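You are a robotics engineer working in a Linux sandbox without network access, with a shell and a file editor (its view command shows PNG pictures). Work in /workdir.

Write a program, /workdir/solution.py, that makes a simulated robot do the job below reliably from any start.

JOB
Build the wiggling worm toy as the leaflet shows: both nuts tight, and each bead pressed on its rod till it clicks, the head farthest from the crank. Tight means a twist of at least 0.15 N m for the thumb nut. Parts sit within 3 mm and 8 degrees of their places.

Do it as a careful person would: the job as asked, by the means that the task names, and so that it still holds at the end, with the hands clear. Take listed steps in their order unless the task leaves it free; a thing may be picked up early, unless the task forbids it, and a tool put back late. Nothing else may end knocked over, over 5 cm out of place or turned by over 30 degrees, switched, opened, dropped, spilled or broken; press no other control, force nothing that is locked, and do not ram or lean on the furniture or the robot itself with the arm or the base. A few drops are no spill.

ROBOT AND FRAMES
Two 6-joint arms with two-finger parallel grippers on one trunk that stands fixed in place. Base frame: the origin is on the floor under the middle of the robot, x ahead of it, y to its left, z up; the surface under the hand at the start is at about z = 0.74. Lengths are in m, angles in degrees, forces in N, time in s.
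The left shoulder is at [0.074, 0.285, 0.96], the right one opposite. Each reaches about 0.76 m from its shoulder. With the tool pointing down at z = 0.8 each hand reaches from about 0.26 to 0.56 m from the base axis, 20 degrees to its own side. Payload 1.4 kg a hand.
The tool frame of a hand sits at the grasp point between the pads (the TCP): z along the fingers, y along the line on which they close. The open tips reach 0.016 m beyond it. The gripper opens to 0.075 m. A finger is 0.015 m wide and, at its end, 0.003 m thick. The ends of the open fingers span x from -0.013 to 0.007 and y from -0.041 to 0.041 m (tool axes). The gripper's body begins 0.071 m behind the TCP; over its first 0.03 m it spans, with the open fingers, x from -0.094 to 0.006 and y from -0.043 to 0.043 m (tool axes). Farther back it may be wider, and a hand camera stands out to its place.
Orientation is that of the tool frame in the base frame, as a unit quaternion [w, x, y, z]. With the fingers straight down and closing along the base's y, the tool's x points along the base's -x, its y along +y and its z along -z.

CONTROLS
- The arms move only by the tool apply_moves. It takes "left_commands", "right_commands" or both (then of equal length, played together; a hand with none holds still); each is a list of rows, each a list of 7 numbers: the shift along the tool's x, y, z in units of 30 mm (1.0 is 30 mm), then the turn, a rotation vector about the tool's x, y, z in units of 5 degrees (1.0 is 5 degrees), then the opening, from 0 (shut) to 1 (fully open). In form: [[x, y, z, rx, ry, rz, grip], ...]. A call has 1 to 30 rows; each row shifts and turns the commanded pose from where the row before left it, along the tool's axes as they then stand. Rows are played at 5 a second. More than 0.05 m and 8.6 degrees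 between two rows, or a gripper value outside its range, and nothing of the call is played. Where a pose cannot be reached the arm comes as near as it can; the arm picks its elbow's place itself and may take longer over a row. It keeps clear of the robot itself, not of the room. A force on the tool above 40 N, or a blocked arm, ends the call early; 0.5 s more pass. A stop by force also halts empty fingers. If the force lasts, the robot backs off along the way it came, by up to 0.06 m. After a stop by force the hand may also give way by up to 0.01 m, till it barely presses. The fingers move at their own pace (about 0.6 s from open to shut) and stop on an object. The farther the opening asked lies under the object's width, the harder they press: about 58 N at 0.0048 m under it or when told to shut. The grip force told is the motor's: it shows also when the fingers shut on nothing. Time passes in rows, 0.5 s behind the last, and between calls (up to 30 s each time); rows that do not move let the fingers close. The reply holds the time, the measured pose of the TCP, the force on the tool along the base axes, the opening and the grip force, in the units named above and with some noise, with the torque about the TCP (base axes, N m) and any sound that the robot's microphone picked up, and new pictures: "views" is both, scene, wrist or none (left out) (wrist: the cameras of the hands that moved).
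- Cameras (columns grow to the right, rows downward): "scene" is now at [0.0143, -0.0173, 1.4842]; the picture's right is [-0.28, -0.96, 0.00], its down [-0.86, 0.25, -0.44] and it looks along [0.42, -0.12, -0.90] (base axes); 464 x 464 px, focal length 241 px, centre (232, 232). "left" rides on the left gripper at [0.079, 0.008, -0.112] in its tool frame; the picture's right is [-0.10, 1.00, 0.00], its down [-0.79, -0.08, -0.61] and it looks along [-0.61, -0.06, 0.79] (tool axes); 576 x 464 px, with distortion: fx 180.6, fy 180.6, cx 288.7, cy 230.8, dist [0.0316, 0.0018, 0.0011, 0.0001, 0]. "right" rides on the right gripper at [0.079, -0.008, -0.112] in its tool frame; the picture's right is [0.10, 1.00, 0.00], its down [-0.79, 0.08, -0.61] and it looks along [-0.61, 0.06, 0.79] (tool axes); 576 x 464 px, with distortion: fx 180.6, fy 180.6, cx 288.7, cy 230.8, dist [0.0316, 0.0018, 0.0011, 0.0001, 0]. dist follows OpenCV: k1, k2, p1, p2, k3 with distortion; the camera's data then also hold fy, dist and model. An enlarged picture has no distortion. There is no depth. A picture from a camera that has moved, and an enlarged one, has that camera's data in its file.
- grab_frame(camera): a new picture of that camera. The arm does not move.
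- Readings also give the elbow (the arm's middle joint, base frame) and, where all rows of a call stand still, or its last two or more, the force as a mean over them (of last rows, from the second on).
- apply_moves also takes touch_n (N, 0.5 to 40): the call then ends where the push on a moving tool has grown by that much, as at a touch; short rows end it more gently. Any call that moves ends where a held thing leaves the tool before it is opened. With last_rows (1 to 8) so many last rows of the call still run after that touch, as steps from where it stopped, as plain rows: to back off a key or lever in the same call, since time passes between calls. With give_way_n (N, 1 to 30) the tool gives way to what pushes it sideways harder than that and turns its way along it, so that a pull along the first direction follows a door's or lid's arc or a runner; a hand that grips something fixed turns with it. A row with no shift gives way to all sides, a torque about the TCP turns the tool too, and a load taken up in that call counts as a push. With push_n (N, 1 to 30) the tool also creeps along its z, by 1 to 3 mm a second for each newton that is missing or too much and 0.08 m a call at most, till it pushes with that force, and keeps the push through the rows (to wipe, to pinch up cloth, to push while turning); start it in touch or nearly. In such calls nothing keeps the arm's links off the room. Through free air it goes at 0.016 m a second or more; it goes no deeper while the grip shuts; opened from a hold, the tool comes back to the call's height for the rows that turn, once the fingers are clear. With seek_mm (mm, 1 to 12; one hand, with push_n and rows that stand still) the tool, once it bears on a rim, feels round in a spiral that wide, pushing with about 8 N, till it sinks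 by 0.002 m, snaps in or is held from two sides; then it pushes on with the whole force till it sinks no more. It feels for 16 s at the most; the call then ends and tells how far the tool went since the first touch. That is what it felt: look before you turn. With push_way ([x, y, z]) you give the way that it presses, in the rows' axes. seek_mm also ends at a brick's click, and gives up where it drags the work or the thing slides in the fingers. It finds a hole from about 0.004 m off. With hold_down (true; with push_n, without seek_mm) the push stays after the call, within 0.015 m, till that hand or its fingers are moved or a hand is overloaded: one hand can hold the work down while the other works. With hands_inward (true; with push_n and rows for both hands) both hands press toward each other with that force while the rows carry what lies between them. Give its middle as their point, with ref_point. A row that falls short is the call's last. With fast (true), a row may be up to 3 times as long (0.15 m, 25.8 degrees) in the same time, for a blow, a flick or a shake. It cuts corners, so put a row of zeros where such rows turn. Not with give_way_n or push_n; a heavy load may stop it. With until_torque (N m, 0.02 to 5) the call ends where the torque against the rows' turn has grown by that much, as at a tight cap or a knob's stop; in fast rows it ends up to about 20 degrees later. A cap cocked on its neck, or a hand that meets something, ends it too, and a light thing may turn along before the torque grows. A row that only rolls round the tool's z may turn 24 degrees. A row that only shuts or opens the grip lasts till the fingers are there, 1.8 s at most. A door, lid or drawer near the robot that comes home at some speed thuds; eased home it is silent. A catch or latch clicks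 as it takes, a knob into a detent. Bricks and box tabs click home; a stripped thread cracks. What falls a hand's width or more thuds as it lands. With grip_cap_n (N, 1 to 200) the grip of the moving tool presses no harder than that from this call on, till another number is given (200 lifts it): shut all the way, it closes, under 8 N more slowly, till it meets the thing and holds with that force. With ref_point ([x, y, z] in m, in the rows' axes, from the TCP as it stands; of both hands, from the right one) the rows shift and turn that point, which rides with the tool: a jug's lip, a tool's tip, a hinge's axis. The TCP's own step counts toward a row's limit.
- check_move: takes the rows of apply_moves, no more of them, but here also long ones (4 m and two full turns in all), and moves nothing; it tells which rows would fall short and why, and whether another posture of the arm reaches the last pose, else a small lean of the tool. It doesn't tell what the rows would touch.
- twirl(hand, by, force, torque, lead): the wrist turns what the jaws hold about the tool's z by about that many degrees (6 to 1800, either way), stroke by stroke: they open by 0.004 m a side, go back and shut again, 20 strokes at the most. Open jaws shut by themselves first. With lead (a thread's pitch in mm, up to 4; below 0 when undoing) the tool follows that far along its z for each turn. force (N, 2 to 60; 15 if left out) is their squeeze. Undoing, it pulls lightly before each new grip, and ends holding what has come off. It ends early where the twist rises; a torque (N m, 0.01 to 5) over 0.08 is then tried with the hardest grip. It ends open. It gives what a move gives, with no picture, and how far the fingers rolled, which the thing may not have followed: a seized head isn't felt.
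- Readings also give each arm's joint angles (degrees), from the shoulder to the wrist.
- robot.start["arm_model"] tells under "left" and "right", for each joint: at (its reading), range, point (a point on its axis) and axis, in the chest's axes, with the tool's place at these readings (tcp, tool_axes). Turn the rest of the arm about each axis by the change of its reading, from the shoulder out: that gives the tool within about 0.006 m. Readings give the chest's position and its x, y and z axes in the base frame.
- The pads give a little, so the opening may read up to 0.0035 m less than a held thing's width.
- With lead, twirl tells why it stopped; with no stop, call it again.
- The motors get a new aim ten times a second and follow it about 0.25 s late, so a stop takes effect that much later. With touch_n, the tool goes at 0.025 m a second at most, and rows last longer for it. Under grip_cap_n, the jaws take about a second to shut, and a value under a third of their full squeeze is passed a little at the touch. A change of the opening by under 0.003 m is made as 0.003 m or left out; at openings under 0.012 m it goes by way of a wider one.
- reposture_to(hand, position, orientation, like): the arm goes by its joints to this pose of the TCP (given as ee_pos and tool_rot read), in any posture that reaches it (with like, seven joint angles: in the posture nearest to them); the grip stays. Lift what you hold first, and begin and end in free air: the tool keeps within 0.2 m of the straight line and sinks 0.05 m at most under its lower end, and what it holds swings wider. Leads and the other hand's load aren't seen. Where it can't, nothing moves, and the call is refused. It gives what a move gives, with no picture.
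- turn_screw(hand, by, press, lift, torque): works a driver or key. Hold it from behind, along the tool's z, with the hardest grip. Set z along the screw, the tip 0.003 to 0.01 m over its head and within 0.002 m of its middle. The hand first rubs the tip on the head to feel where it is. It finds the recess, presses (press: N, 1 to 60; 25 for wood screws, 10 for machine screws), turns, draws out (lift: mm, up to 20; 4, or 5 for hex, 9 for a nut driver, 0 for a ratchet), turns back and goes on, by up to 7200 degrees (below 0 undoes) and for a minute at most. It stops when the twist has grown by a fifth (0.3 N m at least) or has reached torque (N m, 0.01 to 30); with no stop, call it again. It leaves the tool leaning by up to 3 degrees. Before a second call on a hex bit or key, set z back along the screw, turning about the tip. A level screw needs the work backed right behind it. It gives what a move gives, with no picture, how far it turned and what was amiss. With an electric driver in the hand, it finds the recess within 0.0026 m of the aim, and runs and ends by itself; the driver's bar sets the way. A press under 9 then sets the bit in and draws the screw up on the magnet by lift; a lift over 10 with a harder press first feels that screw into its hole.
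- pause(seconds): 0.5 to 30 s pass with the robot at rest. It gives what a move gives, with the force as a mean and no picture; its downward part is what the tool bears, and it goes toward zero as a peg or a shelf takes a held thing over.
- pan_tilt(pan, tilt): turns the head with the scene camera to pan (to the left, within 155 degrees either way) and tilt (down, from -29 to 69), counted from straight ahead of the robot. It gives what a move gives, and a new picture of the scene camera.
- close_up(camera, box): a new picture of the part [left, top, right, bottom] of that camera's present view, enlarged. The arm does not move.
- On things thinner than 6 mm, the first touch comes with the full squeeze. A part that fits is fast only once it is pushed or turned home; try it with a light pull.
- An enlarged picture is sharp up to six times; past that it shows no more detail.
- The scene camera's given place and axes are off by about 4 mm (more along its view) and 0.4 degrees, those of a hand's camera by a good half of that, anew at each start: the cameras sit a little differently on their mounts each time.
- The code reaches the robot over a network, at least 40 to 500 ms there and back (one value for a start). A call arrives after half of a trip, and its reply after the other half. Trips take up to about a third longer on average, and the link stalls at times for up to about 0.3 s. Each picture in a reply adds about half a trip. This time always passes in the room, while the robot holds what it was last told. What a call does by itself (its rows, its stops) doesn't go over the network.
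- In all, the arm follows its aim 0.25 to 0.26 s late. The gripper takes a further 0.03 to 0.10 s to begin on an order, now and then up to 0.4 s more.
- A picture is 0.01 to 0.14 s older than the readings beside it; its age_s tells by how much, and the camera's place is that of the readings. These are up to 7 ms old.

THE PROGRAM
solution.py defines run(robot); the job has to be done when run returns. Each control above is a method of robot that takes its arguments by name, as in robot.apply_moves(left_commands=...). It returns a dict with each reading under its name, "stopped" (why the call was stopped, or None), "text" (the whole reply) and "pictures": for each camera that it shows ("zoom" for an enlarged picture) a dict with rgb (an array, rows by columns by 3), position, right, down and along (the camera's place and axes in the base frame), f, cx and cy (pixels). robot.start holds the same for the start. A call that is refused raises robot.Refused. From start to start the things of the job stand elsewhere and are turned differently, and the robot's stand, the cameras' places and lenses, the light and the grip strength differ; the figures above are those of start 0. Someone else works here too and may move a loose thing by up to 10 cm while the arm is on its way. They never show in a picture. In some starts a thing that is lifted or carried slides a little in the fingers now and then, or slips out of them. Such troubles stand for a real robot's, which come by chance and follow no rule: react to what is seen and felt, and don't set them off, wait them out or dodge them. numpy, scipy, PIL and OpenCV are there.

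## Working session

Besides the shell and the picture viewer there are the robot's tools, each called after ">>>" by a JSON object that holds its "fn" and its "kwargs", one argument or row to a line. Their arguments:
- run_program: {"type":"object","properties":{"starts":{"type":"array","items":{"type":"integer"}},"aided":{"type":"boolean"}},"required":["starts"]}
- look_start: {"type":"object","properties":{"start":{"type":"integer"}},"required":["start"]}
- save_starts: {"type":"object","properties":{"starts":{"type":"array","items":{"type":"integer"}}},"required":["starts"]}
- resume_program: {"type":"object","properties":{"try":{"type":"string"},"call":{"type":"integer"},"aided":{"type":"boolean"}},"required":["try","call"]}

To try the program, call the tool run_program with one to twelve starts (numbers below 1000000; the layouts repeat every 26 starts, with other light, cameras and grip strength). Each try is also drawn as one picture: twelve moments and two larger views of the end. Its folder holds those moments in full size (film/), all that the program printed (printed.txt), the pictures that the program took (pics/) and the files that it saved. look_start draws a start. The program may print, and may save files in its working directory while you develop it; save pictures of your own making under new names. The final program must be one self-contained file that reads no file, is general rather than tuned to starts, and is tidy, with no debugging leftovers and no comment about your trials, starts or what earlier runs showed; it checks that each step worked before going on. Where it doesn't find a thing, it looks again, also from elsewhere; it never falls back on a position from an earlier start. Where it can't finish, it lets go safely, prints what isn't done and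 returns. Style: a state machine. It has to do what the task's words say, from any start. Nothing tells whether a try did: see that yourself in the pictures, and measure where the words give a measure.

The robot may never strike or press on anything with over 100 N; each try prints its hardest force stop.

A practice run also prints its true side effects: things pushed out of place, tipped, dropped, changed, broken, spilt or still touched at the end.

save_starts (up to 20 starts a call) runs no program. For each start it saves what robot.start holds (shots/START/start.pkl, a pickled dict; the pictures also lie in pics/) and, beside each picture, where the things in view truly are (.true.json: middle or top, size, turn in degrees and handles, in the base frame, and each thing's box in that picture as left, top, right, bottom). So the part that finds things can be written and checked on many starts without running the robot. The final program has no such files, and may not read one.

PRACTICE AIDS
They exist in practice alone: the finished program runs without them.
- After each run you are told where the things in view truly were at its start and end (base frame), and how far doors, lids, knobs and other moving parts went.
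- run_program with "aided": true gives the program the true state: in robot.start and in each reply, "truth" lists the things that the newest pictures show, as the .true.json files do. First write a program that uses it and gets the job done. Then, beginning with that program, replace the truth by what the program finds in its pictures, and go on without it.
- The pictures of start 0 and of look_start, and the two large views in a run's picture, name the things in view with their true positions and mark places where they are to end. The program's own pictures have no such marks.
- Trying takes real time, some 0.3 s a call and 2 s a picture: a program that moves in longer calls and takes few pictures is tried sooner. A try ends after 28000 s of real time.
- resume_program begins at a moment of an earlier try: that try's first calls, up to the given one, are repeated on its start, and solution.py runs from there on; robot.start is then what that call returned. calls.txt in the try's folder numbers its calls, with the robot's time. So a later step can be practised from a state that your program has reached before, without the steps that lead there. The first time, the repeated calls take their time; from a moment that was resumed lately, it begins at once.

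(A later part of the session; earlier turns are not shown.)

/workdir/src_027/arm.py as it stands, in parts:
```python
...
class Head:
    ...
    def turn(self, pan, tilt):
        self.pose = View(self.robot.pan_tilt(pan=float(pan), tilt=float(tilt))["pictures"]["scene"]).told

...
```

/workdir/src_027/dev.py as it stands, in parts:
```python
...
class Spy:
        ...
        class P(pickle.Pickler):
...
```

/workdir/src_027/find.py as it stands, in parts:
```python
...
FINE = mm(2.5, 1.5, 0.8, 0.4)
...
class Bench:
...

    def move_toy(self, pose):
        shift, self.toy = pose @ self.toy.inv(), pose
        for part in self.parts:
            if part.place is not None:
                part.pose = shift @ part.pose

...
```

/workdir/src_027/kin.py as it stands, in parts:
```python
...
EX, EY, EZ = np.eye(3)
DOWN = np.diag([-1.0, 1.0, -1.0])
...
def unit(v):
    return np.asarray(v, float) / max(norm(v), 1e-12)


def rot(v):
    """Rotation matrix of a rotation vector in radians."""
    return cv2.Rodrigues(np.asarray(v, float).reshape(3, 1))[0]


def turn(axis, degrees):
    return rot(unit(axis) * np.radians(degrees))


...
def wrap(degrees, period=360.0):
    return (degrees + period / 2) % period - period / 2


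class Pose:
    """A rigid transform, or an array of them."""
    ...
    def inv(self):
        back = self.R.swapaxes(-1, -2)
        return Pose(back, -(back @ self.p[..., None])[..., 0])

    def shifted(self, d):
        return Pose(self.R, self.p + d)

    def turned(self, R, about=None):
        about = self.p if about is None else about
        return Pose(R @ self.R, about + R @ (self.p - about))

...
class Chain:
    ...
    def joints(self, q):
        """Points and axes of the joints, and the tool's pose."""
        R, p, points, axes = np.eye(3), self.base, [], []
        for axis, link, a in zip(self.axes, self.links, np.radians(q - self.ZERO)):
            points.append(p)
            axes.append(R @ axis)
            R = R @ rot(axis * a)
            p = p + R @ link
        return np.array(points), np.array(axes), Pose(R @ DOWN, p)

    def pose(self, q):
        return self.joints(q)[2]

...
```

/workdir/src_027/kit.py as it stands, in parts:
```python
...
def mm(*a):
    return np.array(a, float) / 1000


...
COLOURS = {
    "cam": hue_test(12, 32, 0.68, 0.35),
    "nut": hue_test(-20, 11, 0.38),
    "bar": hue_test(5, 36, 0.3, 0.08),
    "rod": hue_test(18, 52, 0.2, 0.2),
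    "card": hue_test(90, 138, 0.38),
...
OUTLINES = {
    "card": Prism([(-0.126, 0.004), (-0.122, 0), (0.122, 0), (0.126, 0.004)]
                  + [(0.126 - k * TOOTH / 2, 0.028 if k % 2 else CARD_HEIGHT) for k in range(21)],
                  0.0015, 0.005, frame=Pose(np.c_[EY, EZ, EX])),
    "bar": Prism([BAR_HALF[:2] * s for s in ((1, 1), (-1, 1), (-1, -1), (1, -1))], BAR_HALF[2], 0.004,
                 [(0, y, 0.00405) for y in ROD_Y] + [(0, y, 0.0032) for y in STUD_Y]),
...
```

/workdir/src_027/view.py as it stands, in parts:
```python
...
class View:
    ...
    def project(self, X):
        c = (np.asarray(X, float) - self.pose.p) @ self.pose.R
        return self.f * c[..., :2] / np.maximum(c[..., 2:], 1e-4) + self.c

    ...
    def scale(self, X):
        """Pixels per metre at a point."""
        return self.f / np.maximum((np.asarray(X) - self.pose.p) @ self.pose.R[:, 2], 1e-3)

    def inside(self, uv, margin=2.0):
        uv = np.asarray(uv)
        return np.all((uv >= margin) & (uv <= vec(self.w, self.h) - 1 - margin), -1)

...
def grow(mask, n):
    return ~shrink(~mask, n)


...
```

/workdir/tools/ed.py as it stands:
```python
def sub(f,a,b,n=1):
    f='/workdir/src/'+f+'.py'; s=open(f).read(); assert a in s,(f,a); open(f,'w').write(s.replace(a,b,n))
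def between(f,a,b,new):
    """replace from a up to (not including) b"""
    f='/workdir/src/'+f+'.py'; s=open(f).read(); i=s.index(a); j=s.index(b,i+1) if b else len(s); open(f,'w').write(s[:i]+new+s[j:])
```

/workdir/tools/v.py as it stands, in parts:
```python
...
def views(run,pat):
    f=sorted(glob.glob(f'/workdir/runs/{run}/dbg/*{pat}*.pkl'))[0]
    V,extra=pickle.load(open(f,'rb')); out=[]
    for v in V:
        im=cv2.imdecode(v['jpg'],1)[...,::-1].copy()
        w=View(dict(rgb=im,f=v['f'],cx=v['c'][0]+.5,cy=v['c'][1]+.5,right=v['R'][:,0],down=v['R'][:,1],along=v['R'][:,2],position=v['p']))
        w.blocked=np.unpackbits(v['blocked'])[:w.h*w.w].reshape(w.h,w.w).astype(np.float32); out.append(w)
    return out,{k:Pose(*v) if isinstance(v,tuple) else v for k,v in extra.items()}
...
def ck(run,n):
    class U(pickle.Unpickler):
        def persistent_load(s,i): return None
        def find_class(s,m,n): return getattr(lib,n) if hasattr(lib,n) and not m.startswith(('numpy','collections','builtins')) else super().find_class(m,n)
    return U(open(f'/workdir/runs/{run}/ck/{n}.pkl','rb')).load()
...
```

```bash
cd /workdir; sed -n 1,310p src/job.py
```

```text
# ---------------------------------------------------------------- the job
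NAMES = {"card": "grass card", "bar": "guide bar", "nut": "thumb nut {}", "rod": "push rod {}",
         "grey": "grey bead on rod {}", "blue": "blue bead on rod {}", "head": "head on rod {}"}
# The points of a part that have to meet their holes, slots or pins.
KEYS = {"card": [mm(0, 118, 0), mm(0, -118, 0)], "bar": [vec(0, y, -BAR_HALF[2]) for y in STUD_Y],
        "nut": [-NUT_HALF * EZ], "rod": [-ROD_HALF * EZ], **{kind: [-BEAD_FLAT * EZ] for kind in BEADS}}
ZOOM = {"card": 0.12, "bar": 0.12, "nut": 0.06, "rod": 0.12, **{kind: 0.06 for kind in BEADS}}
PROUD = {"card": 0.0, "bar": 0.0, "nut": 0.006, "rod": 0.0, **{kind: 0.001 for kind in BEADS}}  # before it is fastened
NOOKS = np.array([mm(x, y, 0) for x in (-140, 75) for y in (-440, -260, -80, 100, 290)] + [mm(200, -330, 0)])
MOST_TRIES, MOST_TROUBLES = 24, 30

State = enum.Enum("State", "SURVEY CALIBRATE CHOOSE SEARCH EXAMINE APPROACH TAKE INSERT SET_DOWN RELEASE "
                           "SCREW TIGHTEN PRESS INSPECT ALIGN FACE RECOVER GIVE_UP DONE")


class Fitting:
    """The way of a held part down into its place."""

    def __init__(self, arm, bench, place, goal):
        self.arm, self.bench, self.kind, self.place = arm, bench, arm.held.kind, place
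        home, self.entry = bench.home(self.kind, place)
        self.spin = Pose(home.R.T @ goal.R)
        self.keys = self.spin.inv() @ np.array(KEYS[self.kind])

    def goal(self):
        return self.bench.home(self.kind, self.place)[0] @ self.spin

    def above(self, height, shift=0 * EZ, yaw=0.0):
        """Pose of the hand that holds the part so high above its first touch."""
        return self.goal().turned(turn(EZ, yaw)).shifted((self.entry + height) * EZ + shift) @ self.arm.in_hand.inv()

    def misses(self):
        return self.arm.load @ self.keys - self.goal() @ self.keys

    def is_in(self, within):
        log("   miss", *self.misses() * 1e3, "entry", self.entry * 1e3)  # DEV
        return self.misses()[:, 2].max() < PROUD[self.kind] + within

    def feel_in(self, offset):
        """Sets the part down lightly, rubs it toward its hole till it sinks, and follows it down."""
        arm, points = self.arm, self.arm.in_hand @ self.keys
        lead, yaw = offset + 0.0005 * unit((arm.chain.base - arm.tool.p) * (1, 1, 0)), 0.0
        arm.settle(self.above(0.003, lead), 0.002, points, 1)
        arm.look()
        arm.settle(self.above(0.003, lead), 0.0009, points, 3)
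        log("   hover", *self.misses() * 1e3)  # DEV
        arm.move(self.above(-0.004, lead), 0.015, free=False)
        rubs = 2 if self.kind in BEADS else 6
        while not self.is_in(0.0012) and rubs > 0:
            misses = self.misses()
            depth = max(self.entry - misses[:, 2].max() - 0.001, 0)
            height = max(-0.004 - 4 * depth, PROUD[self.kind] - self.entry - 0.003)
            if depth > 0.001:
                lead, yaw, rubs = 0 * EZ, 0.0, rubs - 0.5
                arm.move(self.above(height), 0.025, free=False)
                continue
            lead = np.clip(lead - 0.8 * (misses.mean(0) - offset), -0.004, 0.004) * (1, 1, 0)
            if len(misses) > 1:
                yaw = np.clip(yaw - 0.8 * heading(arm.load @ self.goal().inv()), -1.5, 1.5)
            ways = [lead + 0.002 * R[:, 0] for R in ROUND[::4]] + [lead]
            arm.follow([arm.angles(self.above(height, way, yaw)) for way in ways], free=False)
            rubs -= 1
            if rubs % 2:
                arm.look()
        return self.is_in(0.005)


class Job:
    """The state machine. Each state has a method of its name, which gives the next state."""

    def __init__(self, robot):
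        self.arms = [Arm(robot, side) for side in ("left", "right")]
        self.head, self.bench = Head(robot, self.arms), None
        self.todo, self.tries, self.flaws = list(STEPS), collections.Counter(), []
        self.arm, self.part, self.plan, self.stroke = self.arms[0], None, None, None
        self.troubles = (Slipped, Hindered, robot.Refused, np.linalg.LinAlgError)

    def run(self, state=State.SURVEY):
        while state is not State.DONE:
            state = dev_hook(self, state)  # DEV
            try:
                state = getattr(self, state.name.lower())()
            except self.troubles as trouble:
                print(f"{state.name.lower()}: {trouble}")
                log("TROUBLE", repr(trouble))  # DEV
                state = State.DONE if state is State.GIVE_UP else State.RECOVER

    # ---- helpers
    def room(self, *without, margin=0.0):
        return self.bench.room(self.arm.held, *without, margin=margin) if self.bench else Room()

    def try_again(self, what, most):
        self.tries[what] += 1
        return self.tries[what] <= most

    def step_done(self):
        self.todo.pop(0)
        return State.CHOOSE

    def park(self, *arms):
        for arm in arms:
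            if arm.tool.gap(arm.rest)[0] > 0.03:
                arm.travel(self.room(), arm.rest)

    def use(self, arm):
        self.park(*(other for other in self.arms if other is not arm))
        self.arm = arm

    def view_from(self, tools, costs):
        """Brings an open hand to the best of some poses. Tells whether there is one that it can get to."""
        for _ in range(3):
            arm, tool = best_pose(self.arms, self.room(margin=0.007), tools, costs, 0.056, 0.02)
            if arm is None:
                break
            self.use(arm)
            arm.opening = 0.056
            if arm.route(self.room(), tool) is not None:
                arm.travel(self.room(), tool)
                return True
            costs = np.where(np.linalg.norm(tools.R - tool.R, axis=(1, 2)) < 0.6, np.inf, costs)
        return False

    def toy_view(self):
        return self.head.zoom(self.bench.toy @ mm(0, 0, 70), 0.35)

    def watch_toy(self):
        """Views from the working hand and from the head, by which the hand and the toy are followed."""
        views = [self.arm.look(), self.toy_view()]
        if self.arm.held:
            self.arm.held.pose = self.arm.load
        if not self.bench.track_toy(views):
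            rough = rough_toy(self.head.zoom(self.bench.site.p, 0.8))
            if rough:
                self.bench.track_toy(views, rough)
        return views

    def measure_load(self, views):
        """Measures how the held part sits in the fingers."""
        arm, part = self.arm, self.arm.held
        long = part.kind in ("card", "bar")
        views = views + [arm.zoom(arm.tool @ PAD if long else arm.load.p, ZOOM[part.kind])]
        part.pose = arm.load
        fit = self.bench.fit(views, part.kind, arm.load, FINE, mm(1, 0.7, 1), (1, 3, 1 if long else 4), arm.tool.R)
        slid = self.bench.fit(views, part.kind, arm.load, WIDE, mm(6, 1, 6), (1, 8, 2), arm.tool.R)
        log("   in hand", fit.x[:3] * 1e3, np.degrees(fit.x[3:6]) if len(fit.x) > 4 else "", fit.x[-1], fit.share, fit.count, slid.share)  # DEV
        fit = slid if slid.share > max(fit.share + 0.1, 0.5) else fit
        dbg("hand_" + part.kind, views, fit, pose=fit.pose, tool=arm.tool, toy=self.bench.toy)  # DEV
        if fit.share > 0.35:
            part.pose, arm.in_hand = fit.pose, arm.tool.inv() @ fit.pose

    def let_go(self):
        """Opens the fingers a little and lifts them off the part."""
        arm = self.arm
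        if arm.held:
            arm.held.pose, arm.held = arm.load, None
        arm.grip(min(arm.width + 0.008, JAWS))
        arm.move(backed(arm.tool, LIFT), 0.05)

    def still_lies(self, views):
        """Whether the chosen part lies where it was seen. If it is gone, it is looked for round about."""
        bench, part, before = self.bench, self.part, self.part.pose
        if bench.confirm(views, part):
            return before.gap(part.pose)[0] < 0.008 and angle(before.R[:, 2], part.pose.R[:, 2]) < 8
        bench.parts.remove(part)
        bench.update(views[:1], [part.kind], before.p, 0.13)
        bench.empty_spots.append(before.p)
        return False

    def sits(self, part):
        """Looks at a fitted part, and tells whether it is at its place."""
        bench, views = self.bench, self.watch_toy()
        if part.kind not in ("card", "bar"):
            views.append(self.arm.zoom(part.pose.p + 0.02 * (part.kind == "rod") * EZ, ZOOM[part.kind]))
        return bench.confirm(views, part) and bench.is_home(part, PROUD[part.kind])

    def arrived(self, kind, place):
        """Looks whether a part has got to its place, and notes it there if so."""
        bench = self.bench
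        if kind == "bar":
            self.watch_toy()
        toy, part = bench.toy, Part(kind, bench.home(kind, place)[0].shifted(PROUD[kind] * EZ), place)
        bench.parts.append(part)
        if not self.sits(part) or (kind == "bar" and toy.gap(bench.toy)[0] > 0.004):
            bench.parts.remove(part)
        elif kind == "bar":
            part.pose = bench.home(kind, place)[0]
        return part in bench.parts

    # ---- finding the work
    def survey(self):
        """Finds the toy's frame, the mat's grid and the parts from the head."""
        head = self.head
        self.park(*self.arms)
        for pan, tilt in ((0, 57), (-15, 62), (15, 62), (0, 45), (-35, 50), (35, 50)):
            head.turn(pan, tilt)
            along = head.pose.R[:, 2]
            whole = head.zoom(head.pose.p + along * (MAT_Z - head.pose.p[2]) / along[2], 0.9)
            toy = rough_toy(whole)
            if toy is None:
                continue
            views = [head.zoom(toy @ vec(x, y, 0), 0.36) for x in (-0.11, 0.1) for y in (-0.3, -0.06, 0.18)]
            mat = head.locate(views, find_mat(views, toy.p))
            toy = mat and rough_toy(head.place(whole))
            fit = toy and Bench(toy).fit(views, "frame", toy, np.r_[mm(10, 8), ROUGH], mm(10, 10, 0), (0, 0, 3))
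            if fit and fit.share > 0.3:
                break
        else:
            raise Hindered("the toy's frame is nowhere to be seen")
        self.bench = Bench(fit.pose)
        for arm in self.arms:
            arm.mat = mat
        self.bench.update(views, NAMES)
        for part in self.bench.parts:
            part.maybe_tipped &= bool(self.bench.floor_under(part.pose.p, 0.003) < MAT_Z)
        log("site", fit.pose.p * 1e3, heading(fit.pose), fit.share, self.bench.missing())  # DEV
        dbg("survey", views, toy=fit.pose, pts=[p.pose.p for p in self.bench.parts])  # DEV
        return State.CALIBRATE

    def calibrate(self):
        """Lets each hand see the mat from a few poses, to learn how its readings are off."""
        for arm in self.arms:
            sign = arm.chain.sign
            for y, z, yaw, pitch in ((-170, 200, 0, 15), (-100, 150, 60, 25), (-30, 140, 20, 35),
                                     (-60, 190, 40, 10), (-120, 170, 25, 25)):
                if not arm.is_calibrated:
                    self.use(arm)
                    arm.travel(self.room(), self.bench.site @ Pose(tool_axes(sign * yaw, pitch), mm(-75, sign * y, z)))
                    arm.look()
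                    if arm.fingers_seen < 0.6:
                        arm.find_fingers()
            if not arm.is_calibrated:
                raise Hindered(f"the {arm.side} hand doesn't see the mat or its fingers")
        return State.SEARCH if self.bench.missing() else State.CHOOSE

    def choose(self):
        """Picks the next step, the part for it and the grip."""
        if not self.todo:
            return State.INSPECT
        arms, bench, (kind, place) = self.arms, self.bench, self.todo[0]
        if not self.try_again((kind, place), MOST_TRIES):
            return State.GIVE_UP
        if self.part and self.part not in bench.parts and self.part.kind in bench.missing():
            return State.SEARCH
        self.part, loose = bench.fitted(kind, place), bench.loose(kind)
        if self.part:
            return State.SCREW if kind == "nut" else State.PRESS if kind in BEADS else self.step_done()
        plans = {part: best_plan(arms, bench, part, place) for part in loose if bench.is_ready(part)}
        if kind in ROUND_KINDS and not any(plans.values()):
            plans = {part: best_rest(arms, bench, part, place) for part in loose if not part.maybe_tipped}
        if any(plans.values()):
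            self.part, self.plan = min((pair for pair in plans.items() if pair[1]), key=lambda pair: pair[1].cost)
            return State.APPROACH
        self.part = next((part for part in loose if part.maybe_tipped), None)
        return State.EXAMINE if self.part else State.SEARCH

    def search(self):
        """Looks for missing parts: at the next step's place, from the head, then with the hands, first where
        one was last seen. If none is missing but none can be taken, it looks for the loose ones anew."""
        bench, (kind, place) = self.bench, self.todo[0]
        if not self.try_again(("search", kind, place), 6):
            return State.GIVE_UP
        near, self.part = self.part.pose.p if self.part else bench.site @ NOOKS[1], None
        if not bench.missing():
            bench.parts = [part for part in bench.parts if part.place is not None or part.kind not in ROUND_KINDS + (kind,)]
        elif kind in bench.missing() and self.tries["insert", kind, place]:
            if self.view_from(*all_round(bench.home(kind, place)[0].p + 0.08 * EZ, 25)) and self.arrived(kind, place):
                return State.CHOOSE
        self.park(*self.arms)
        views = [self.head.zoom(bench.site @ vec(x, y, 0), 0.34) for x in (-0.11, 0.12) for y in (-0.42, -0.2, 0.02, 0.24)]
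        bench.update(views, bench.missing())
        dbg("search", views, toy=bench.toy, pts=[p.pose.p for p in bench.parts])  # DEV
        spots = list(bench.site @ NOOKS)
        while spots and bench.missing():
            near = spots.pop(int(np.argmin([norm(spot - near) for spot in spots])))
            if self.view_from(*all_round(near + 0.16 * EZ, 10)):
                view = self.arm.look()
                bench.update([view], bench.missing())
                dbg("sweep", view, toy=bench.toy, pts=[p.pose.p for p in bench.parts])  # DEV
        if bench.missing():
            bench.empty_spots.clear()
        log("   missing", bench.missing())  # DEV
        return State.CHOOSE

    def examine(self):
        """Looks at a bead from several sides till its hole shows. If it doesn't, the bead stands on it."""
        bench, bead = self.bench, self.part
        tools, costs = all_round(bead.pose.p + 0.01 * EZ, 36, mm(-22, 0, 44))
        eyes = tools @ self.arm.mount.p - bead.pose.p
        eyes /= np.linalg.norm(eyes, axis=1, keepdims=True)
        ways, pose = spread_ways(300)[40:], None
        for _ in range(4):
            news = np.sum(eyes @ ways.T > 0.35, 1)
            if pose or not self.view_from(tools, np.where(news > 5, 0.3 * costs - 5 * news / (news.max() + 1), np.inf)):
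                break
            views = [self.arm.look(), self.arm.zoom(bead.pose.p, ZOOM[bead.kind])]
            fit = bench.fit(views[1:], bead.kind, bead.pose, WIDE, 0.004)
            if fit.share < 0.42 and not self.still_lies(views):
                return State.CHOOSE
            dbg("examine", views[1], fit, pose=fit.pose, toy=bench.toy)  # DEV
            pose = pose_by_hole(views[1], fit.pose.p)
            ways = ways[~shown(views[1], bead.pose.p, ways, 0.35)]
        bead.pose, bead.maybe_tipped, bead.hole_seen = Pose(pose and pose.R, bead.pose.p), False, bool(pose)
        log("   tilt", angle(bead.pose.R[:, 2], EZ), "unseen", len(ways))  # DEV
        return State.CHOOSE

    # ---- fitting a part
    def approach(self):
        """Brings the open hand over the part and checks that it still lies there, with nothing new beside it."""
```

```bash
cd /workdir; sed -n 311,620p src/job.py
```

```text
        plan, part, bench = self.plan, self.part, self.bench
        self.use(plan.arm)
        log("   plan", plan.arm.side, plan.cost, "at", bench.toy.inv() @ part.pose.p * 1e3, plan.arm.angles(plan.tool).round(), "pitch", np.degrees(np.arcsin(-plan.tool.R[2, :2])), "" if plan.is_home else (bench.site.inv() @ plan.goal.p * 1e3, round(angle(plan.goal.R[:, 2], EZ))))  # DEV
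        self.arm.opening = plan.width + 0.026
        self.arm.travel(self.room(), backed(plan.tool, LIFT))
        views, before, known = [self.arm.look(), self.arm.zoom(plan.tool @ PAD, ZOOM[part.kind])], part.pose, len(bench.parts)
        if not self.still_lies(views):
            return State.CHOOSE
        tipped = part.kind in BEADS and pose_by_hole(views[1], part.pose.p)
        bench.update(views[:1], ROUND_KINDS, plan.tool.p, 0.07)
        if len(bench.parts) > known or (tipped and angle(tipped.R[:, 2], before.R[:, 2]) > 8):
            part.pose = tipped or part.pose
            return State.CHOOSE
        self.plan = plan._replace(tool=part.pose @ before.inv() @ plan.tool)
        return State.TAKE

    def take(self):
        """Grips the part and lifts it."""
        arm, plan, part = self.arm, self.plan, self.part
        arm.opening = plan.width + 0.012
        arm.settle(backed(plan.tool, 0.02), 0.002, tries=2)
        arm.move(backed(plan.tool, 0.004), 0.04)
        view = arm.look()
        if part.kind in ("card", "bar") and not self.still_lies([view]):
            arm.move(backed(plan.tool, LIFT))
            return State.CHOOSE
        arm.settle(plan.tool, 0.001, tries=3)
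        arm.grip(0)
        log("   gripped", arm.width * 1e3, (arm.tool.p - plan.tool.p) * 1e3, arm.reply[arm.side + "_gripper_force"])  # DEV
        if abs(arm.width + 0.0007 - plan.width) > 0.001 + 0.1 * plan.width:
            self.let_go()
            raise Hindered("the fingers missed the part")
        in_hand = arm.tool.inv() @ plan.tool @ plan.in_hand
        arm.held, arm.in_hand = part, Pose(plan.in_hand.R, in_hand.p * (1, 0, 1))
        arm.move(plan.tool.shifted(LIFT * EZ), 0.04)
        self.measure_load([arm.look()])
        return State.INSERT if plan.is_home else State.SET_DOWN

    def insert(self):
        """Carries the part to its place and feels it in."""
        arm, bench, (kind, place) = self.arm, self.bench, self.todo[0]
        self.tries["insert", kind, place] += 1
        as_held = Grips(stacked([arm.tool]), stacked([arm.in_hand]), self.plan.width, vec(0))
        plan = best_way_home(arm, self.room(), bench, self.part, place, as_held) or self.plan
        fitting = Fitting(arm, bench, place, plan.goal)
        rod = bench.fitted("rod", place) if kind in BEADS else None
        afar = [self.head.zoom(rod.pose.p, 0.2)] if rod else []
        arm.travel(self.room(), fitting.above(STAND_OFF[kind]))
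        arm.sounds = ""
        for offset in 0.001 * np.array([0 * EX, 0 * EX, -EX, 0 * EX, EX, EY, -EY]):
            views = self.watch_toy()
            self.measure_load(views)
            if rod:
                bench.confirm((afar or views[1:]) + [views[0], arm.zoom(rod.pose @ (0.03 * EZ), 0.09)], rod)
            afar = []
            if fitting.feel_in(offset):
                self.measure_load(self.watch_toy())
                if fitting.is_in(0.003) and np.abs(fitting.misses()[:, :2]).max() < (0.008 if rod else 0.005):
                    return State.RELEASE
            arm.move(fitting.above(STAND_OFF[kind], fitting.misses().mean(0) * (1, 1, 0)), 0.04)
        raise Hindered("the part doesn't go in")

    def release(self):
        """Lets go of the part and sees whether it sits at its place."""
        self.let_go()
        self.bench.parts.remove(self.part)
        if not self.arrived(*self.todo[0]):
            raise Hindered("the part isn't seen at its place")
        return self.step_done() if self.part.kind in BEADS and self.arm.heard_snap else State.CHOOSE

    def set_down(self):
        """Lays the part on a free spot, or back where it was taken."""
        arm, plan = self.arm, self.plan
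        there = plan.tool @ plan.in_hand if plan.is_home else plan.goal
        arm.travel(self.room(), (there @ arm.in_hand.inv()).shifted(LIFT * EZ))
        self.measure_load([arm.look()])
        tool = there @ arm.in_hand.inv()
        for _ in range(5):
            arm.settle(tool.shifted((0.004 if self.part.kind in ROUND_KINDS else 0.026) * EZ), 0.0015, tries=2)
            arm.look()
            arm.move(tool.shifted(-0.002 * EZ), 0.015, free=False)
            log("   down", (arm.load.p - there.p) * 1e3)  # DEV
            if arm.load.p[2] < there.p[2] + 0.005:
                self.let_go()
                self.part.maybe_tipped = self.part.kind in BEADS and not (self.part.hole_seen and there.R[2, 2] > 0.97)
                if self.part.kind in ROUND_KINDS:
                    self.part.pose = Pose(swing(there.R[:, 2], EZ) @ there.R, vec(*self.part.pose.p[:2], there.p[2]))
                return State.CHOOSE
        raise Hindered("the part can't be set down")

    # ---- fastening it
    def reach_round(self, part, point, width, span):
        """Brings open fingers round a fitted part, at the upper end of a stroke that turns it."""
        self.stroke = best_stroke(self.arms, self.room(part), point, width, span)
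        if self.stroke is None:
            raise Hindered("no hand can turn the part")
        log("   stroke", self.stroke.arm.side, self.stroke[1:])  # DEV
        self.use(self.stroke.arm)
        self.arm.opening = width
        self.arm.travel(self.room(), backed(self.stroke.pose(point, self.stroke.high), LIFT))

    def slack(self):
        """How far the nut stands above the bar."""
        return self.part.pose.p[2] - self.bench.home("nut", self.part.place)[0].p[2]

    def nut_grip(self):
        return self.bench.home("nut", self.part.place)[0].p + (self.slack() + 0.003) * EZ

    def screw(self):
        """Runs a nut down its stud with a light grip."""
        nut, width = self.part, THICKNESS["nut"] + 0.011
        self.reach_round(nut, self.nut_grip(), width, 120)
        arm, stroke = self.arm, self.stroke
        self.sits(nut)
        arm.move(stroke.pose(self.nut_grip(), stroke.high), 0.04)
        fresh = abs(self.slack() - PROUD["nut"]) < 0.001
        left = 360 * PROUD["nut"] / LEAD - 45 if fresh else 360 * (self.slack() - 0.0007) / LEAD
        for k in range(80):
            end = max(stroke.low, stroke.high - left)
            if stroke.high - end < 20:
                return State.TIGHTEN
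            arm.grip(0, 6)
            free = stroke.sweep(self.nut_grip(), stroke.high, end, free=False, until_torque=0.15)
            arm.grip(width)
            nut.pose = nut.pose.shifted((end - stroke.high) / 360 * LEAD * EZ)
            if k % 3 == 0 or left < 400 or not free:
                self.sits(nut)
            left = np.clip(left - (stroke.high - end), *(360 * (self.slack() + vec(-0.001, 0.0007)) / LEAD))
            log("   stroke left", left, "slack", self.slack() * 1e3, free)  # DEV
            stroke.sweep(self.nut_grip(), end, stroke.high)
            left = left if free or self.slack() > 0.001 else 0
        raise Hindered("the nut doesn't run down")

    def tighten(self):
        """Turns the nut on with a hard grip, bearing down on it, till the twist is well over what is asked."""
        arm, bench, stroke = self.arm, self.bench, self.stroke
        for _ in range(10):
            arm.look()
            arm.settle(stroke.pose(self.nut_grip(), stroke.high))
            arm.grip(0)
            self.watch_toy()
            yaw, twists, first = stroke.high, [0.0] * 3, heading(bench.toy)
            while yaw > stroke.low:
                yaw -= 8 if np.mean(twists[-2:]) < 0.11 else 3
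                arm.push([stroke.pose(self.nut_grip(), yaw)], 4.0, wait=5)
                twists.append((arm.moment + np.cross(arm.tool.p - self.nut_grip(), arm.force))[2])
                bench.track_toy([self.toy_view()])
                dragged = wrap(first - heading(bench.toy))
                log("   twist", yaw, twists[-1], "dragged", dragged, "lag", np.degrees(rotvec(arm.aim.R @ arm.chain.pose(arm.q + arm.strive).R.T))[2])  # DEV
                if np.mean(twists[-2:]) > 0.3 or dragged > 1.0:
                    self.let_go()
                    if self.sits(self.part) and np.mean(sorted(twists)[-2:]) > 0.22 and self.slack() < 0.0015:
                        return self.step_done()
                    raise Hindered("the nut isn't tight yet")
            arm.grip(THICKNESS["nut"] + 0.011)
            self.sits(self.part)
            stroke.sweep(self.nut_grip(), yaw, stroke.high)
        raise Hindered("the nut doesn't get tight")

    def bear_on(self, bead, forces, enough):
        """Bears down on a bead with one force after the other till a test says that it is enough.
        Tells whether the bead is at its place afterwards."""
        bench = self.bench
        crown = np.sqrt(BEAD_R ** 2 - STRADDLE ** 2 / 4) * EZ
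        tools, costs = all_round(bead.pose.p + crown, 16, CORNER)
        costs = np.where(tools.R[:, 2, 0] < -0.1, costs + 1 + tools.R[:, :, 0] @ bench.toy.R[:, 0], np.inf)
        arm, tool = best_pose(self.arms, self.room(bead), tools, costs, STRADDLE, LIFT)
        if arm is None:
            raise Hindered("no hand can press the bead")
        self.use(arm)
        log("   press", arm.side, arm.angles(tool).round(), "pitch", np.degrees(np.arcsin(-tool.R[2, :2])))  # DEV
        arm.opening, arm.sounds, before = STRADDLE, "", bead.pose.p
        arm.travel(self.room(), tool.shifted(0.015 * EZ))
        self.sits(bead)
        tool = tool.shifted(bead.pose.p - before)
        arm.settle(tool.shifted(0.004 * EZ), 0.0012, [CORNER], 3)
        arm.move(tool.shifted(-0.001 * EZ), 0.015, free=False)
        for force in forces:
            arm.push([tool.shifted((arm.tool.p - tool.p) * EZ)] * 2, force, CORNER, 1)
            if enough() or norm(arm.tool @ CORNER - tool @ CORNER) > 0.02:
                break
        log("   pressed", force, (arm.tool @ CORNER - tool @ CORNER) * 1e3, arm.force, arm.sounds)  # DEV
        arm.push([tool.shifted((arm.tool.p - tool.p) * EZ)] * 4, 0, CORNER, 1)
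        arm.move(tool.shifted(0.02 * EZ), 0.04)
        bench.track_cams(self.watch_toy())
        return self.sits(bead)

    def press(self):
        """Presses a bead on its rod, harder and harder, till it clicks."""
        if not self.bear_on(self.part, (4, *range(8, 35, 2)), lambda: self.arm.heard_snap) and not self.arm.heard_snap:
            self.bench.parts.remove(self.part)
            raise Hindered("the bead isn't on its rod")
        if not self.arm.heard_snap:
            if self.try_again(("press", self.part.place), 2):
                raise Hindered("the bead doesn't click")
            self.flaws.append(f"no click was heard from the bead on rod {self.part.place + 1}")
        return self.step_done()

    # ---- ending
    def inspect(self):
        """With the hands clear, sees whether all parts sit, the camshaft stands as it did and the head looks ahead."""
        bench = self.bench
        self.park(*self.arms)
        views = [self.head.zoom(bench.toy @ mm(0, y, 90), 0.24) for y in (-70, 70)]
        bench.track_toy(views)
        doubtful = [step for step in STEPS if not (bench.confirm(views, bench.fitted(*step)) and bench.is_home(bench.fitted(*step)))]
        face = pose_by_eyes(views[1], bench.fitted("head", 0).pose.p)
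        self.gaze = heading(bench.toy.inv() @ face) if face else 180
        log("   inspect", doubtful, "phase", bench.phase, "face", self.gaze, "sway", vec(*(norm((bench.toy.inv() @ p.pose.p)[:2] - (0, ROD_Y[p.place])) * 1e3 for p in bench.parts if p.kind in BEADS and p.place is not None)), "toy", (bench.site.inv() @ bench.toy).p * 1e3, heading(bench.site.inv() @ bench.toy))  # DEV
        dbg("inspect", views, toy=bench.toy, pts=[p.pose.p for p in bench.parts])  # DEV
        if abs(bench.phase) > 12 and self.try_again("align", 8):
            return State.ALIGN
        if abs(self.gaze) > 4.5 and self.try_again("face", 3):
            return State.FACE
        if abs(self.gaze) > 8:
            self.flaws.append("the head isn't seen to look ahead")
        for kind, place in doubtful:
            part = bench.fitted(kind, place)
            if not (self.view_from(*all_round(part.pose.p * (1, 1, 0) + vec(-0.03, 0, MAT_Z + 0.18), 25)) and self.sits(part)):
                self.flaws.append(f"the {NAMES[kind].format(place + 1)} isn't seen at its place")
        self.park(*self.arms)
        print("Not sure to be done: " + "; ".join(self.flaws) if self.flaws else "The toy is built.")
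        return State.DONE

    def align(self):
        """Turns the camshaft back, where pressing has turned it, by bearing on a bead whose cam stands aside."""
        bench, side = self.bench, np.sign(self.bench.phase)
        sixths = max(int((abs(bench.phase) - 12) // 60), 0)

        def enough():
            bench.track_cams([self.arm.look(), self.toy_view()])
            return wrap(side * bench.phase - 60 * sixths) < 7

        self.bear_on(next(part for part in bench.parts if part.kind in BEADS and part.place == 3 + side * (1 - sixths)),
                     (4, *range(8, 30)), enough)
        return State.INSPECT

    def face(self):
        """Turns the head with its rod, stroke by stroke, till the eyes look ahead."""
        bench, head, width = self.bench, self.bench.fitted("head", 0), 2 * BEAD_R + 0.008
        self.reach_round(head, head.pose.p, width, 60)
        arm, stroke, span = self.arm, self.stroke, self.stroke.high - self.stroke.low
        for _ in range(24):
            views = self.watch_toy() + [arm.zoom(head.pose.p, ZOOM["head"])]
            bench.confirm(views, head)
            face = pose_by_eyes(views[2], head.pose.p)
            self.gaze = heading(bench.toy.inv() @ face) if face else self.gaze
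            log("   face", bool(face), self.gaze)  # DEV
            if abs(self.gaze) < 2.5:
                break
            start, end = (stroke.low + stroke.high + np.clip(self.gaze, -span, span) * vec(1, -1)) / 2
            self.gaze += end - start
            arm.move(backed(stroke.pose(head.pose.p, start), LIFT))
            arm.settle(stroke.pose(head.pose.p, start), 0.0012, tries=3)
            arm.grip(0, 15)
            stroke.sweep(head.pose.p, start, end, free=False)
            arm.grip(width)
            arm.move(backed(stroke.pose(head.pose.p, end), LIFT))
        return State.INSPECT

    def recover(self):
        """After a slip or a hindrance: frees the hand and takes up the work again."""
        arm = self.arm
        if not self.try_again("troubles", MOST_TROUBLES):
            return State.GIVE_UP
        if not self.bench or not all(hand.is_calibrated for hand in self.arms):
            return State.SURVEY if self.try_again("survey", 2) else State.GIVE_UP
        if self.plan and self.part:
            self.part.bad_grips.append(self.plan.tool.R)
        if arm.has_lost_load:
            log("   slipped at", self.bench.toy.inv() @ arm.load.p * 1e3)  # DEV
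            arm.held.pose = arm.load
            self.bench.parts.remove(arm.held)
            arm.held = None
            dbg("slipped", [arm.look(), self.toy_view()], toy=self.bench.toy, pose=self.part.pose)  # DEV
        if not arm.held:
            return State.CHOOSE
        self.part.hole_seen = False
        return State.SET_DOWN if self.try_again(("set down", *self.todo[0]), 4) else State.GIVE_UP

    def give_up(self):
        """Tells what isn't done, lowers a held part on to what is under it and draws the hands back."""
        print("Not done:", ", ".join(NAMES[kind].format(place + 1) for kind, place in self.todo) or "the last check")
        arm = self.arm
        if arm.held and not arm.has_lost_load:
            way = stacked(arm.tool.shifted(-drop * EZ) for drop in np.arange(0, 0.4, 0.002))
            gaps = arm.clearance(self.room(), way, arm.width, moved_balls(arm.in_hand, arm.held.balls()))
            arm.move(way[np.argmax(gaps < 0.001)], 0.04, free=False)
            self.let_go()
        arm.held = None
        self.park(*self.arms)
        return State.DONE


def run(robot):
    if dev_run(robot):  # DEV
        return  # DEV
    Job(robot).run()
```

```bash
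cd /workdir; cat tools/v.py tools/ed.py tools/build.py; python3 -c "import scipy,numpy,cv2;print(scipy.__version__,numpy.__version__,cv2.__version__)"; grep -h "END" runs/027_*/log.txt | sed 's/\[(.*)\]//' ; du -sh runs; df -h /workdir | tail -1
```

```text
import sys,glob,pickle
sys.path.insert(0,'/workdir/tools')
from lib import *
from d import mont,draw
def views(run,pat):
    f=sorted(glob.glob(f'/workdir/runs/{run}/dbg/*{pat}*.pkl'))[0]
    V,extra=pickle.load(open(f,'rb')); out=[]
    for v in V:
        im=cv2.imdecode(v['jpg'],1)[...,::-1].copy()
        w=View(dict(rgb=im,f=v['f'],cx=v['c'][0]+.5,cy=v['c'][1]+.5,right=v['R'][:,0],down=v['R'][:,1],along=v['R'][:,2],position=v['p']))
        w.blocked=np.unpackbits(v['blocked'])[:w.h*w.w].reshape(w.h,w.w).astype(np.float32); out.append(w)
    return out,{k:Pose(*v) if isinstance(v,tuple) else v for k,v in extra.items()}
from d import load
import json
SITES=pickle.load(open('/workdir/tools/sites.pkl','rb'))
def survey(s):
    out=[]
    for d in load(f'007_start{s}'):
        if d['tag'] in('finger',''): continue
        v=View(d); v.pose=Pose(*d['pose']); v.tag=d['tag']; out.append(v)
    return out
def truth(s):
    T={}
    for f in glob.glob(f'/workdir/shots/{s}/pics/*.true.json'):
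        J=json.load(open(f)); J=J if isinstance(J,list) else J.get('things',J)
        for t in J: T[t['name'],tuple(t['centre'])]=t
    return list(T.values())
def fake_arms():
    A=[]
    for side in('left','right'):
        a=Arm.__new__(Arm); a.side=side; a.chain=Chain(side); a.errors=np.zeros(19); a.q=vec(0,10,100,60,90,0); A.append(a)
    return A
def describe(p):
    if not p: return '-'
    G=p.goal@p.in_hand.inv(); f=lambda T:np.degrees(np.arcsin(-T.R[2,0]))
    return f"{p.arm.side[0]}{p.cost:.1f}/{f(G):.0f}"+(f"l{np.degrees(np.arcsin(abs(p.tool.R[2,1]))):.0f}" if abs(p.tool.R[2,1])>.03 else '')
import lib
def ck(run,n):
    class U(pickle.Unpickler):
        def persistent_load(s,i): return None
        def find_class(s,m,n): return getattr(lib,n) if hasattr(lib,n) and not m.startswith(('numpy','collections','builtins')) else super().find_class(m,n)
    return U(open(f'/workdir/runs/{run}/ck/{n}.pkl','rb')).load()
import os
def allviews(run,pat):
    out=[]
    for f in sorted(glob.glob(f'/workdir/runs/{run}/dbg/*{pat}*.pkl')):
        V,e=views(run,os.path.basename(f)[:-4]); V[0].c0=e['pose'].p; V[0].toy=e['toy']; out.append(V[0])
    return out
def sub(f,a,b,n=1):
    f='/workdir/src/'+f+'.py'; s=open(f).read(); assert a in s,(f,a); open(f,'w').write(s.replace(a,b,n))
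def between(f,a,b,new):
    """replace from a up to (not including) b"""
    f='/workdir/src/'+f+'.py'; s=open(f).read(); i=s.index(a); j=s.index(b,i+1) if b else len(s); open(f,'w').write(s[:i]+new+s[j:])
import sys,os
mode=sys.argv[1]; os.chdir('/workdir')
names=['head','kin']+(['dev'] if mode!='final' else [])+['view','fit','kit','bead','find','arm','plan','job']
s=''.join(open(f'src/{n}.py').read() for n in names if os.path.exists(f'src/{n}.py'))
if mode=='final': s=''.join(l for l in s.splitlines(True) if not l.rstrip().endswith('# DEV'))
for extra in sys.argv[2:]: s+='\n'+(open(extra).read() if extra.endswith('.py') else extra+'\n')
compile(s,'solution.py','exec')
open('solution.py' if mode!='lib' else 'tools/lib.py','w').write(s)
print(len(s.splitlines()),'lines')
1.16.1 2.3.5 4.12.0
[1023 1405] END  cpu 52.043
[1409 2080] END  cpu 75.937
[233 437] END  cpu 11.512
[793 922] END  cpu 23.273
[658 1039] END  cpu 44.709
[158 209] END  cpu 16.749
[1375 2090] END [] cpu 75.847
[1139 1516] END  cpu 71.744
[1706 2380] END  cpu 116.812
[93 71] END  cpu 14.833
[1335 1666] END [] cpu 72.339
[401 624] END  cpu 18.019
4.1G	runs
/dev/vda        252G  5.5G   76G   7% /
```

```bash
cd /workdir/tools; cat > e1.py <<'EOF'
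from ed import *
sub('kin','''    """Rotation matrix of a rotation vector in radians."""
    return cv2.Rodrigues(np.asarray(v, float).reshape(3, 1))[0]
''','''    """Rotation matrix of a rotation vector in radians, or an array of them."""
    return cv2.Rodrigues(np.array(v, float))[0] if np.ndim(v) == 1 else Rotation.from_rotvec(v).as_matrix()
''')
sub('kin','''    return rot(unit(axis) * np.radians(degrees))''','''    return rot(np.multiply.outer(np.radians(degrees), unit(axis)))''')
sub('kin','''        return Pose(R @ self.R, about + R @ (self.p - about))''','''        return Pose(R @ self.R, about + (R @ (self.p - about)[..., None])[..., 0])''')
between('kin','''        R, p, points, axes = np.eye(3), self.base, [], []''','''    def pose(self, q):''','''        R, p, points, axes = np.eye(3), self.base + 0 * q[..., :3], [], []
        for axis, link, a in zip(self.axes, self.links, np.radians(q - self.ZERO).T):
            R = R @ rot(a[..., None] * axis)
            points.append(p)
            axes.append(R @ axis)
            p = p + R @ link
        return np.stack(points, -2), np.stack(axes, -2), Pose(R @ DOWN, p)

''')
open('/workdir/src/fit.py','a').write('''

def edge_distances(view, mask):
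    """For each of six directions, how many pixels it is to an edge that runs that way along a mask."""
    tone = cv2.GaussianBlur(np.sqrt(view.img + 4), (0, 0), 0.7)
    gx, gy = (cv2.Sobel(tone, -1, *k, scale=25) for k in ((1, 0), (0, 1)))
    edges = (cv2.Canny(gx.astype(np.int16), gy.astype(np.int16), 20, 40, L2gradient=True) > 0) & grow(mask, 3)
    way = 90 + np.degrees(np.arctan2(np.sum(2 * gx * gy, 2), np.sum(gx * gx - gy * gy, 2))) / 2
    return np.array([cv2.distanceTransform(np.uint8(~edges | (np.abs(wrap(way - a, 180)) > 25)), cv2.DIST_L2, 3)
                     for a in range(0, 180, 30)])


def likeliest(views, outlines, masks, at, bounds, reach):
    """A few numbers x within bounds at which a shape, posed by at(x), lies best on the edges of views.
    A cloud of guesses is narrowed round its best ones; at first edges count from as far as reach (m)."""
    random, maps = np.random.default_rng(0), [edge_distances(view, mask) for view, mask in zip(views, masks)]
    cloud, spread = random.uniform(-1, 1, (5000, len(bounds))), 0.1
    for keep in (250, 80, 30, 30):
        poses, scores = at(cloud * bounds), np.zeros(len(cloud))
        for view, rows, distances in zip(views, outlines, maps):
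            uv = view.project(poses @ rows[:, :3])
            along = view.project(poses @ (rows[:, :3] + 1e-3 * rows[:, 3:])) - uv
            way = np.round(np.arctan2(along[..., 1], along[..., 0]) * 6 / np.pi).astype(int) % 6
            u, v = np.clip(uv + 0.5, 0, (view.w - 1, view.h - 1)).astype(int).transpose(2, 0, 1)
            near = np.exp(-distances[way, v, u] / (1 + reach * view.scale(poses.p[0])))
            scores += np.where(view.inside(uv) & (view.blocked[v, u] < 0.5), near, 0.4).sum(1)
        best, spread, reach = cloud[np.argsort(-scores)[:keep]], spread / 2, reach / 2
        cloud = np.vstack([best, np.repeat(best, 12, 0) + random.normal(0, spread, (12 * keep, len(bounds)))])
    return best[[0, -1]] * bounds
''')
between('find','''    def move_toy(self, pose):''','''        shift, self.toy = pose @''','''    def seek(self, views, kind, pose, shift, tilt, axes=np.eye(3), pivot=None):
        """Likely poses of a part that may be off a guess by as much as shift (m) and tilt (degrees)."""
        def at(x):
            return pose.turned(rot(x[:, 3:] @ axes.T), pivot).shifted(x[:, :3] @ axes.T)

        outlines = [rows[seen] for rows, seen in (OUTLINES[kind](pose.inv() @ view.pose.p) for view in views)]
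        masks = [COLOURS.get(kind, COLOURS["bar"])(view) for view in views]
        return at(likeliest(views, [rows[::1 + len(rows) // 200] for rows in outlines], masks, at,
                            np.r_[shift, np.radians(tilt)], max(shift) / 12))

    def move_toy(self, pose):
''')
EOF
python3 e1.py && cd .. && python3 tools/build.py lib && cd tools && cat > t.py <<'EOF'
from v import *
import time,os,re
lib.log=lambda *a:None
rng=np.random.default_rng(1)
def bench_at(run,n):
    c=[int(os.path.basename(f)[:-4]) for f in glob.glob(f'/workdir/runs/{run}/ck/*.pkl')]
    return ck(run,max(k for k in c if k<=n)).bench
res=[]
for run in ['027_start65','027_start73','027_start66','027_start70','027_start51','027_start61']:
    F=sorted(glob.glob(f'/workdir/runs/{run}/dbg/*_toy.pkl'))
    for f in F[1:12:4]+F[12::len(F)//8+1]:
        name=os.path.basename(f)[:-4]; V,e=views(run,name); b=bench_at(run,int(name[:4]))
        kind='bar' if e['pose'].p[2]>.8 else 'frame'
        b.move_toy(e['toy'])
        ref=b.fit(V,kind,e['pose'],FINE,mm(4,4,0),(0,0,1.5))
        d=np.r_[rng.uniform(-.04,.04,2),0]; yaw=rng.uniform(-20,20)
        g=ref.pose.turned(turn(EZ,yaw)).shifted(d)
        out=[]
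        for VV in (V[-1:],V):
            t=time.time(); P=b.seek(VV,kind,g,mm(50,50,0),(0,0,25)); t=time.time()-t
            fit=max((b.fit(V,kind,p,FINE,mm(4,4,0),(0,0,1.5)) for p in P),key=lambda f:f.share)
            out+=[(P[0].p-ref.pose.p)[:2]*1e3,(fit.pose.p-ref.pose.p)[:2]*1e3,round(fit.share,2),round(t,2)]
        y5=b.fit(V,kind,ref.pose.shifted(mm(0,6,0)),FINE,mm(4,4,0),(0,0,1.5))
        print(run[-2:],name,kind,len(V),round(ref.share,2),round(y5.share,2),*out)
EOF
python3 t.py
```

```text
2350 lines
65 0076_toy frame 2 0.75 0.51 [-0.77 -0.2 ] [-0. -0.] 0.75 0.27 [-0.48 -0.75] [-0.  0.] 0.74 0.42
65 0117_toy frame 2 0.68 0.53 [-0.15  0.17] [-0.  0.] 0.68 0.2 [-0.18  0.38] [-0.  0.] 0.68 0.4
65 0161_toy bar 2 0.92 0.48 [-0.02  0.08] [-0. -0.] 0.92 0.19 [-0.07 -0.18] [0. 0.] 0.92 0.41
65 0177_toy bar 2 0.86 0.43 [-0.37  0.19] [-0.  0.] 0.86 0.19 [ 0.46 -0.11] [-0.  0.] 0.86 0.38
65 0318_toy bar 2 0.85 0.45 [ 0.1  -0.22] [0. 0.] 0.84 0.2 [ 0.26 30.  ] [ 0.23 29.93] 0.75 0.42
65 0455_toy bar 1 0.84 0.47 [-0.11  0.01] [-0.  0.] 0.84 0.19 [-0.11  0.01] [-0.  0.] 0.84 0.19
65 0505_toy bar 1 0.36 0.31 [12.55  0.97] [12.79  0.88] 0.88 0.19 [12.55  0.97] [12.79  0.88] 0.88 0.2
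65 0690_toy bar 2 0.66 0.4 [ -7.42 -29.26] [-0. -0.] 0.66 0.19 [-0.03 -0.22] [ 0. -0.] 0.66 0.41
65 0894_toy bar 2 0.63 0.46 [-0.31 -0.79] [-0. -0.] 0.63 0.19 [-0.06 -0.81] [ 0. -0.] 0.62 0.4
65 1086_toy bar 2 0.61 0.46 [-1.13 -4.03] [-0.   -0.02] 0.59 0.19 [-0.16 -0.37] [-0. -0.] 0.6 0.38
65 1316_toy bar 2 0.67 0.43 [-0.14 -0.48] [-0.   -0.01] 0.67 0.19 [-0.11 -0.05] [ 0. -0.] 0.67 0.42
73 0116_toy frame 2 0.72 0.48 [-0.7  -0.13] [-0. -0.] 0.72 0.19 [0.   0.14] [0. 0.] 0.72 0.4
73 0153_toy frame 2 0.64 0.45 [-0.28  0.32] [-0.  0.] 0.64 0.2 [-0.22  0.04] [0. 0.] 0.64 0.42
73 0205_toy bar 2 0.78 0.38 [12.93  1.96] [14.32  1.45] 0.33 0.2 [ 0.59 30.64] [ 0.25 29.92] 0.63 0.39
73 0222_toy bar 2 0.9 0.45 [0.15 0.01] [0. 0.] 0.9 0.19 [ 0.2  -0.08] [-0. -0.] 0.9 0.39
73 0339_toy bar 1 0.96 0.49 [-0.26 -0.25] [-0. -0.] 0.96 0.2 [-0.26 -0.25] [-0. -0.] 0.96 0.2
73 0489_toy bar 1 0.91 0.48 [0.04 0.23] [0. 0.] 0.91 0.19 [0.04 0.23] [0. 0.] 0.91 0.19
73 0636_toy bar 2 0.69 0.47 [ 0.02 -0.14] [ 0. -0.] 0.69 0.19 [-0.04  0.05] [ 0. -0.] 0.69 0.4
73 0828_toy bar 2 0.58 0.44 [  0.11 -28.7 ] [ -0.38 -29.98] 0.54 0.19 [0.08 0.14] [-0.    0.01] 0.58 0.39
73 1036_toy bar 2 0.62 0.41 [-0.11 -0.23] [-0.   -0.01] 0.62 0.19 [-0.17 -0.33] [-0. -0.] 0.62 0.38
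73 1209_toy bar 2 0.62 0.43 [-0.1  -0.23] [-0. -0.] 0.62 0.19 [-0.02 -0.84] [-0. -0.] 0.62 0.39
66 0067_toy frame 2 0.78 0.49 [-0.32 -0.08] [-0. -0.] 0.78 0.2 [-0.51  0.13] [-0.  0.] 0.77 0.41
66 0102_toy frame 2 0.68 0.48 [-0.33 -0.03] [-0. -0.] 0.68 0.19 [-0.02  0.11] [-0. -0.] 0.68 0.4
66 0132_toy bar 2 0.75 0.44 [-0.34  0.56] [0. 0.] 0.75 0.19 [ 0.03 -0.17] [ 0. -0.] 0.76 0.4
66 0159_toy bar 2 0.89 0.43 [-0.1   0.14] [-0.  0.] 0.89 0.19 [-0.22  0.11] [-0.  0.] 0.89 0.37
66 0252_toy bar 1 0.92 0.46 [-0.02  0.17] [-0.  0.] 0.92 0.19 [-0.02  0.17] [-0.  0.] 0.92 0.2
66 0355_toy bar 2 0.78 0.43 [0.02 0.21] [0. 0.] 0.78 0.19 [-0.04 -0.06] [-0.25 30.  ] 0.8 0.43
66 0421_toy bar 1 0.92 0.5 [-0.15  0.22] [0. 0.] 0.92 0.18 [-0.15  0.22] [0. 0.] 0.92 0.19
66 0526_toy bar 2 0.76 0.45 [0.17 0.22] [0. 0.] 0.76 0.19 [ 0.18 -0.41] [ 0. -0.] 0.76 0.39
66 0666_toy bar 2 0.65 0.43 [ 0.09 -2.42] [ 0.   -0.02] 0.66 0.19 [-0.3  30.42] [-0.1  30.05] 0.6 0.38
66 0785_toy bar 2 0.6 0.44 [-0.15 -1.12] [-0. -0.] 0.6 0.19 [-0.2  -0.93] [-0. -0.] 0.6 0.38
```

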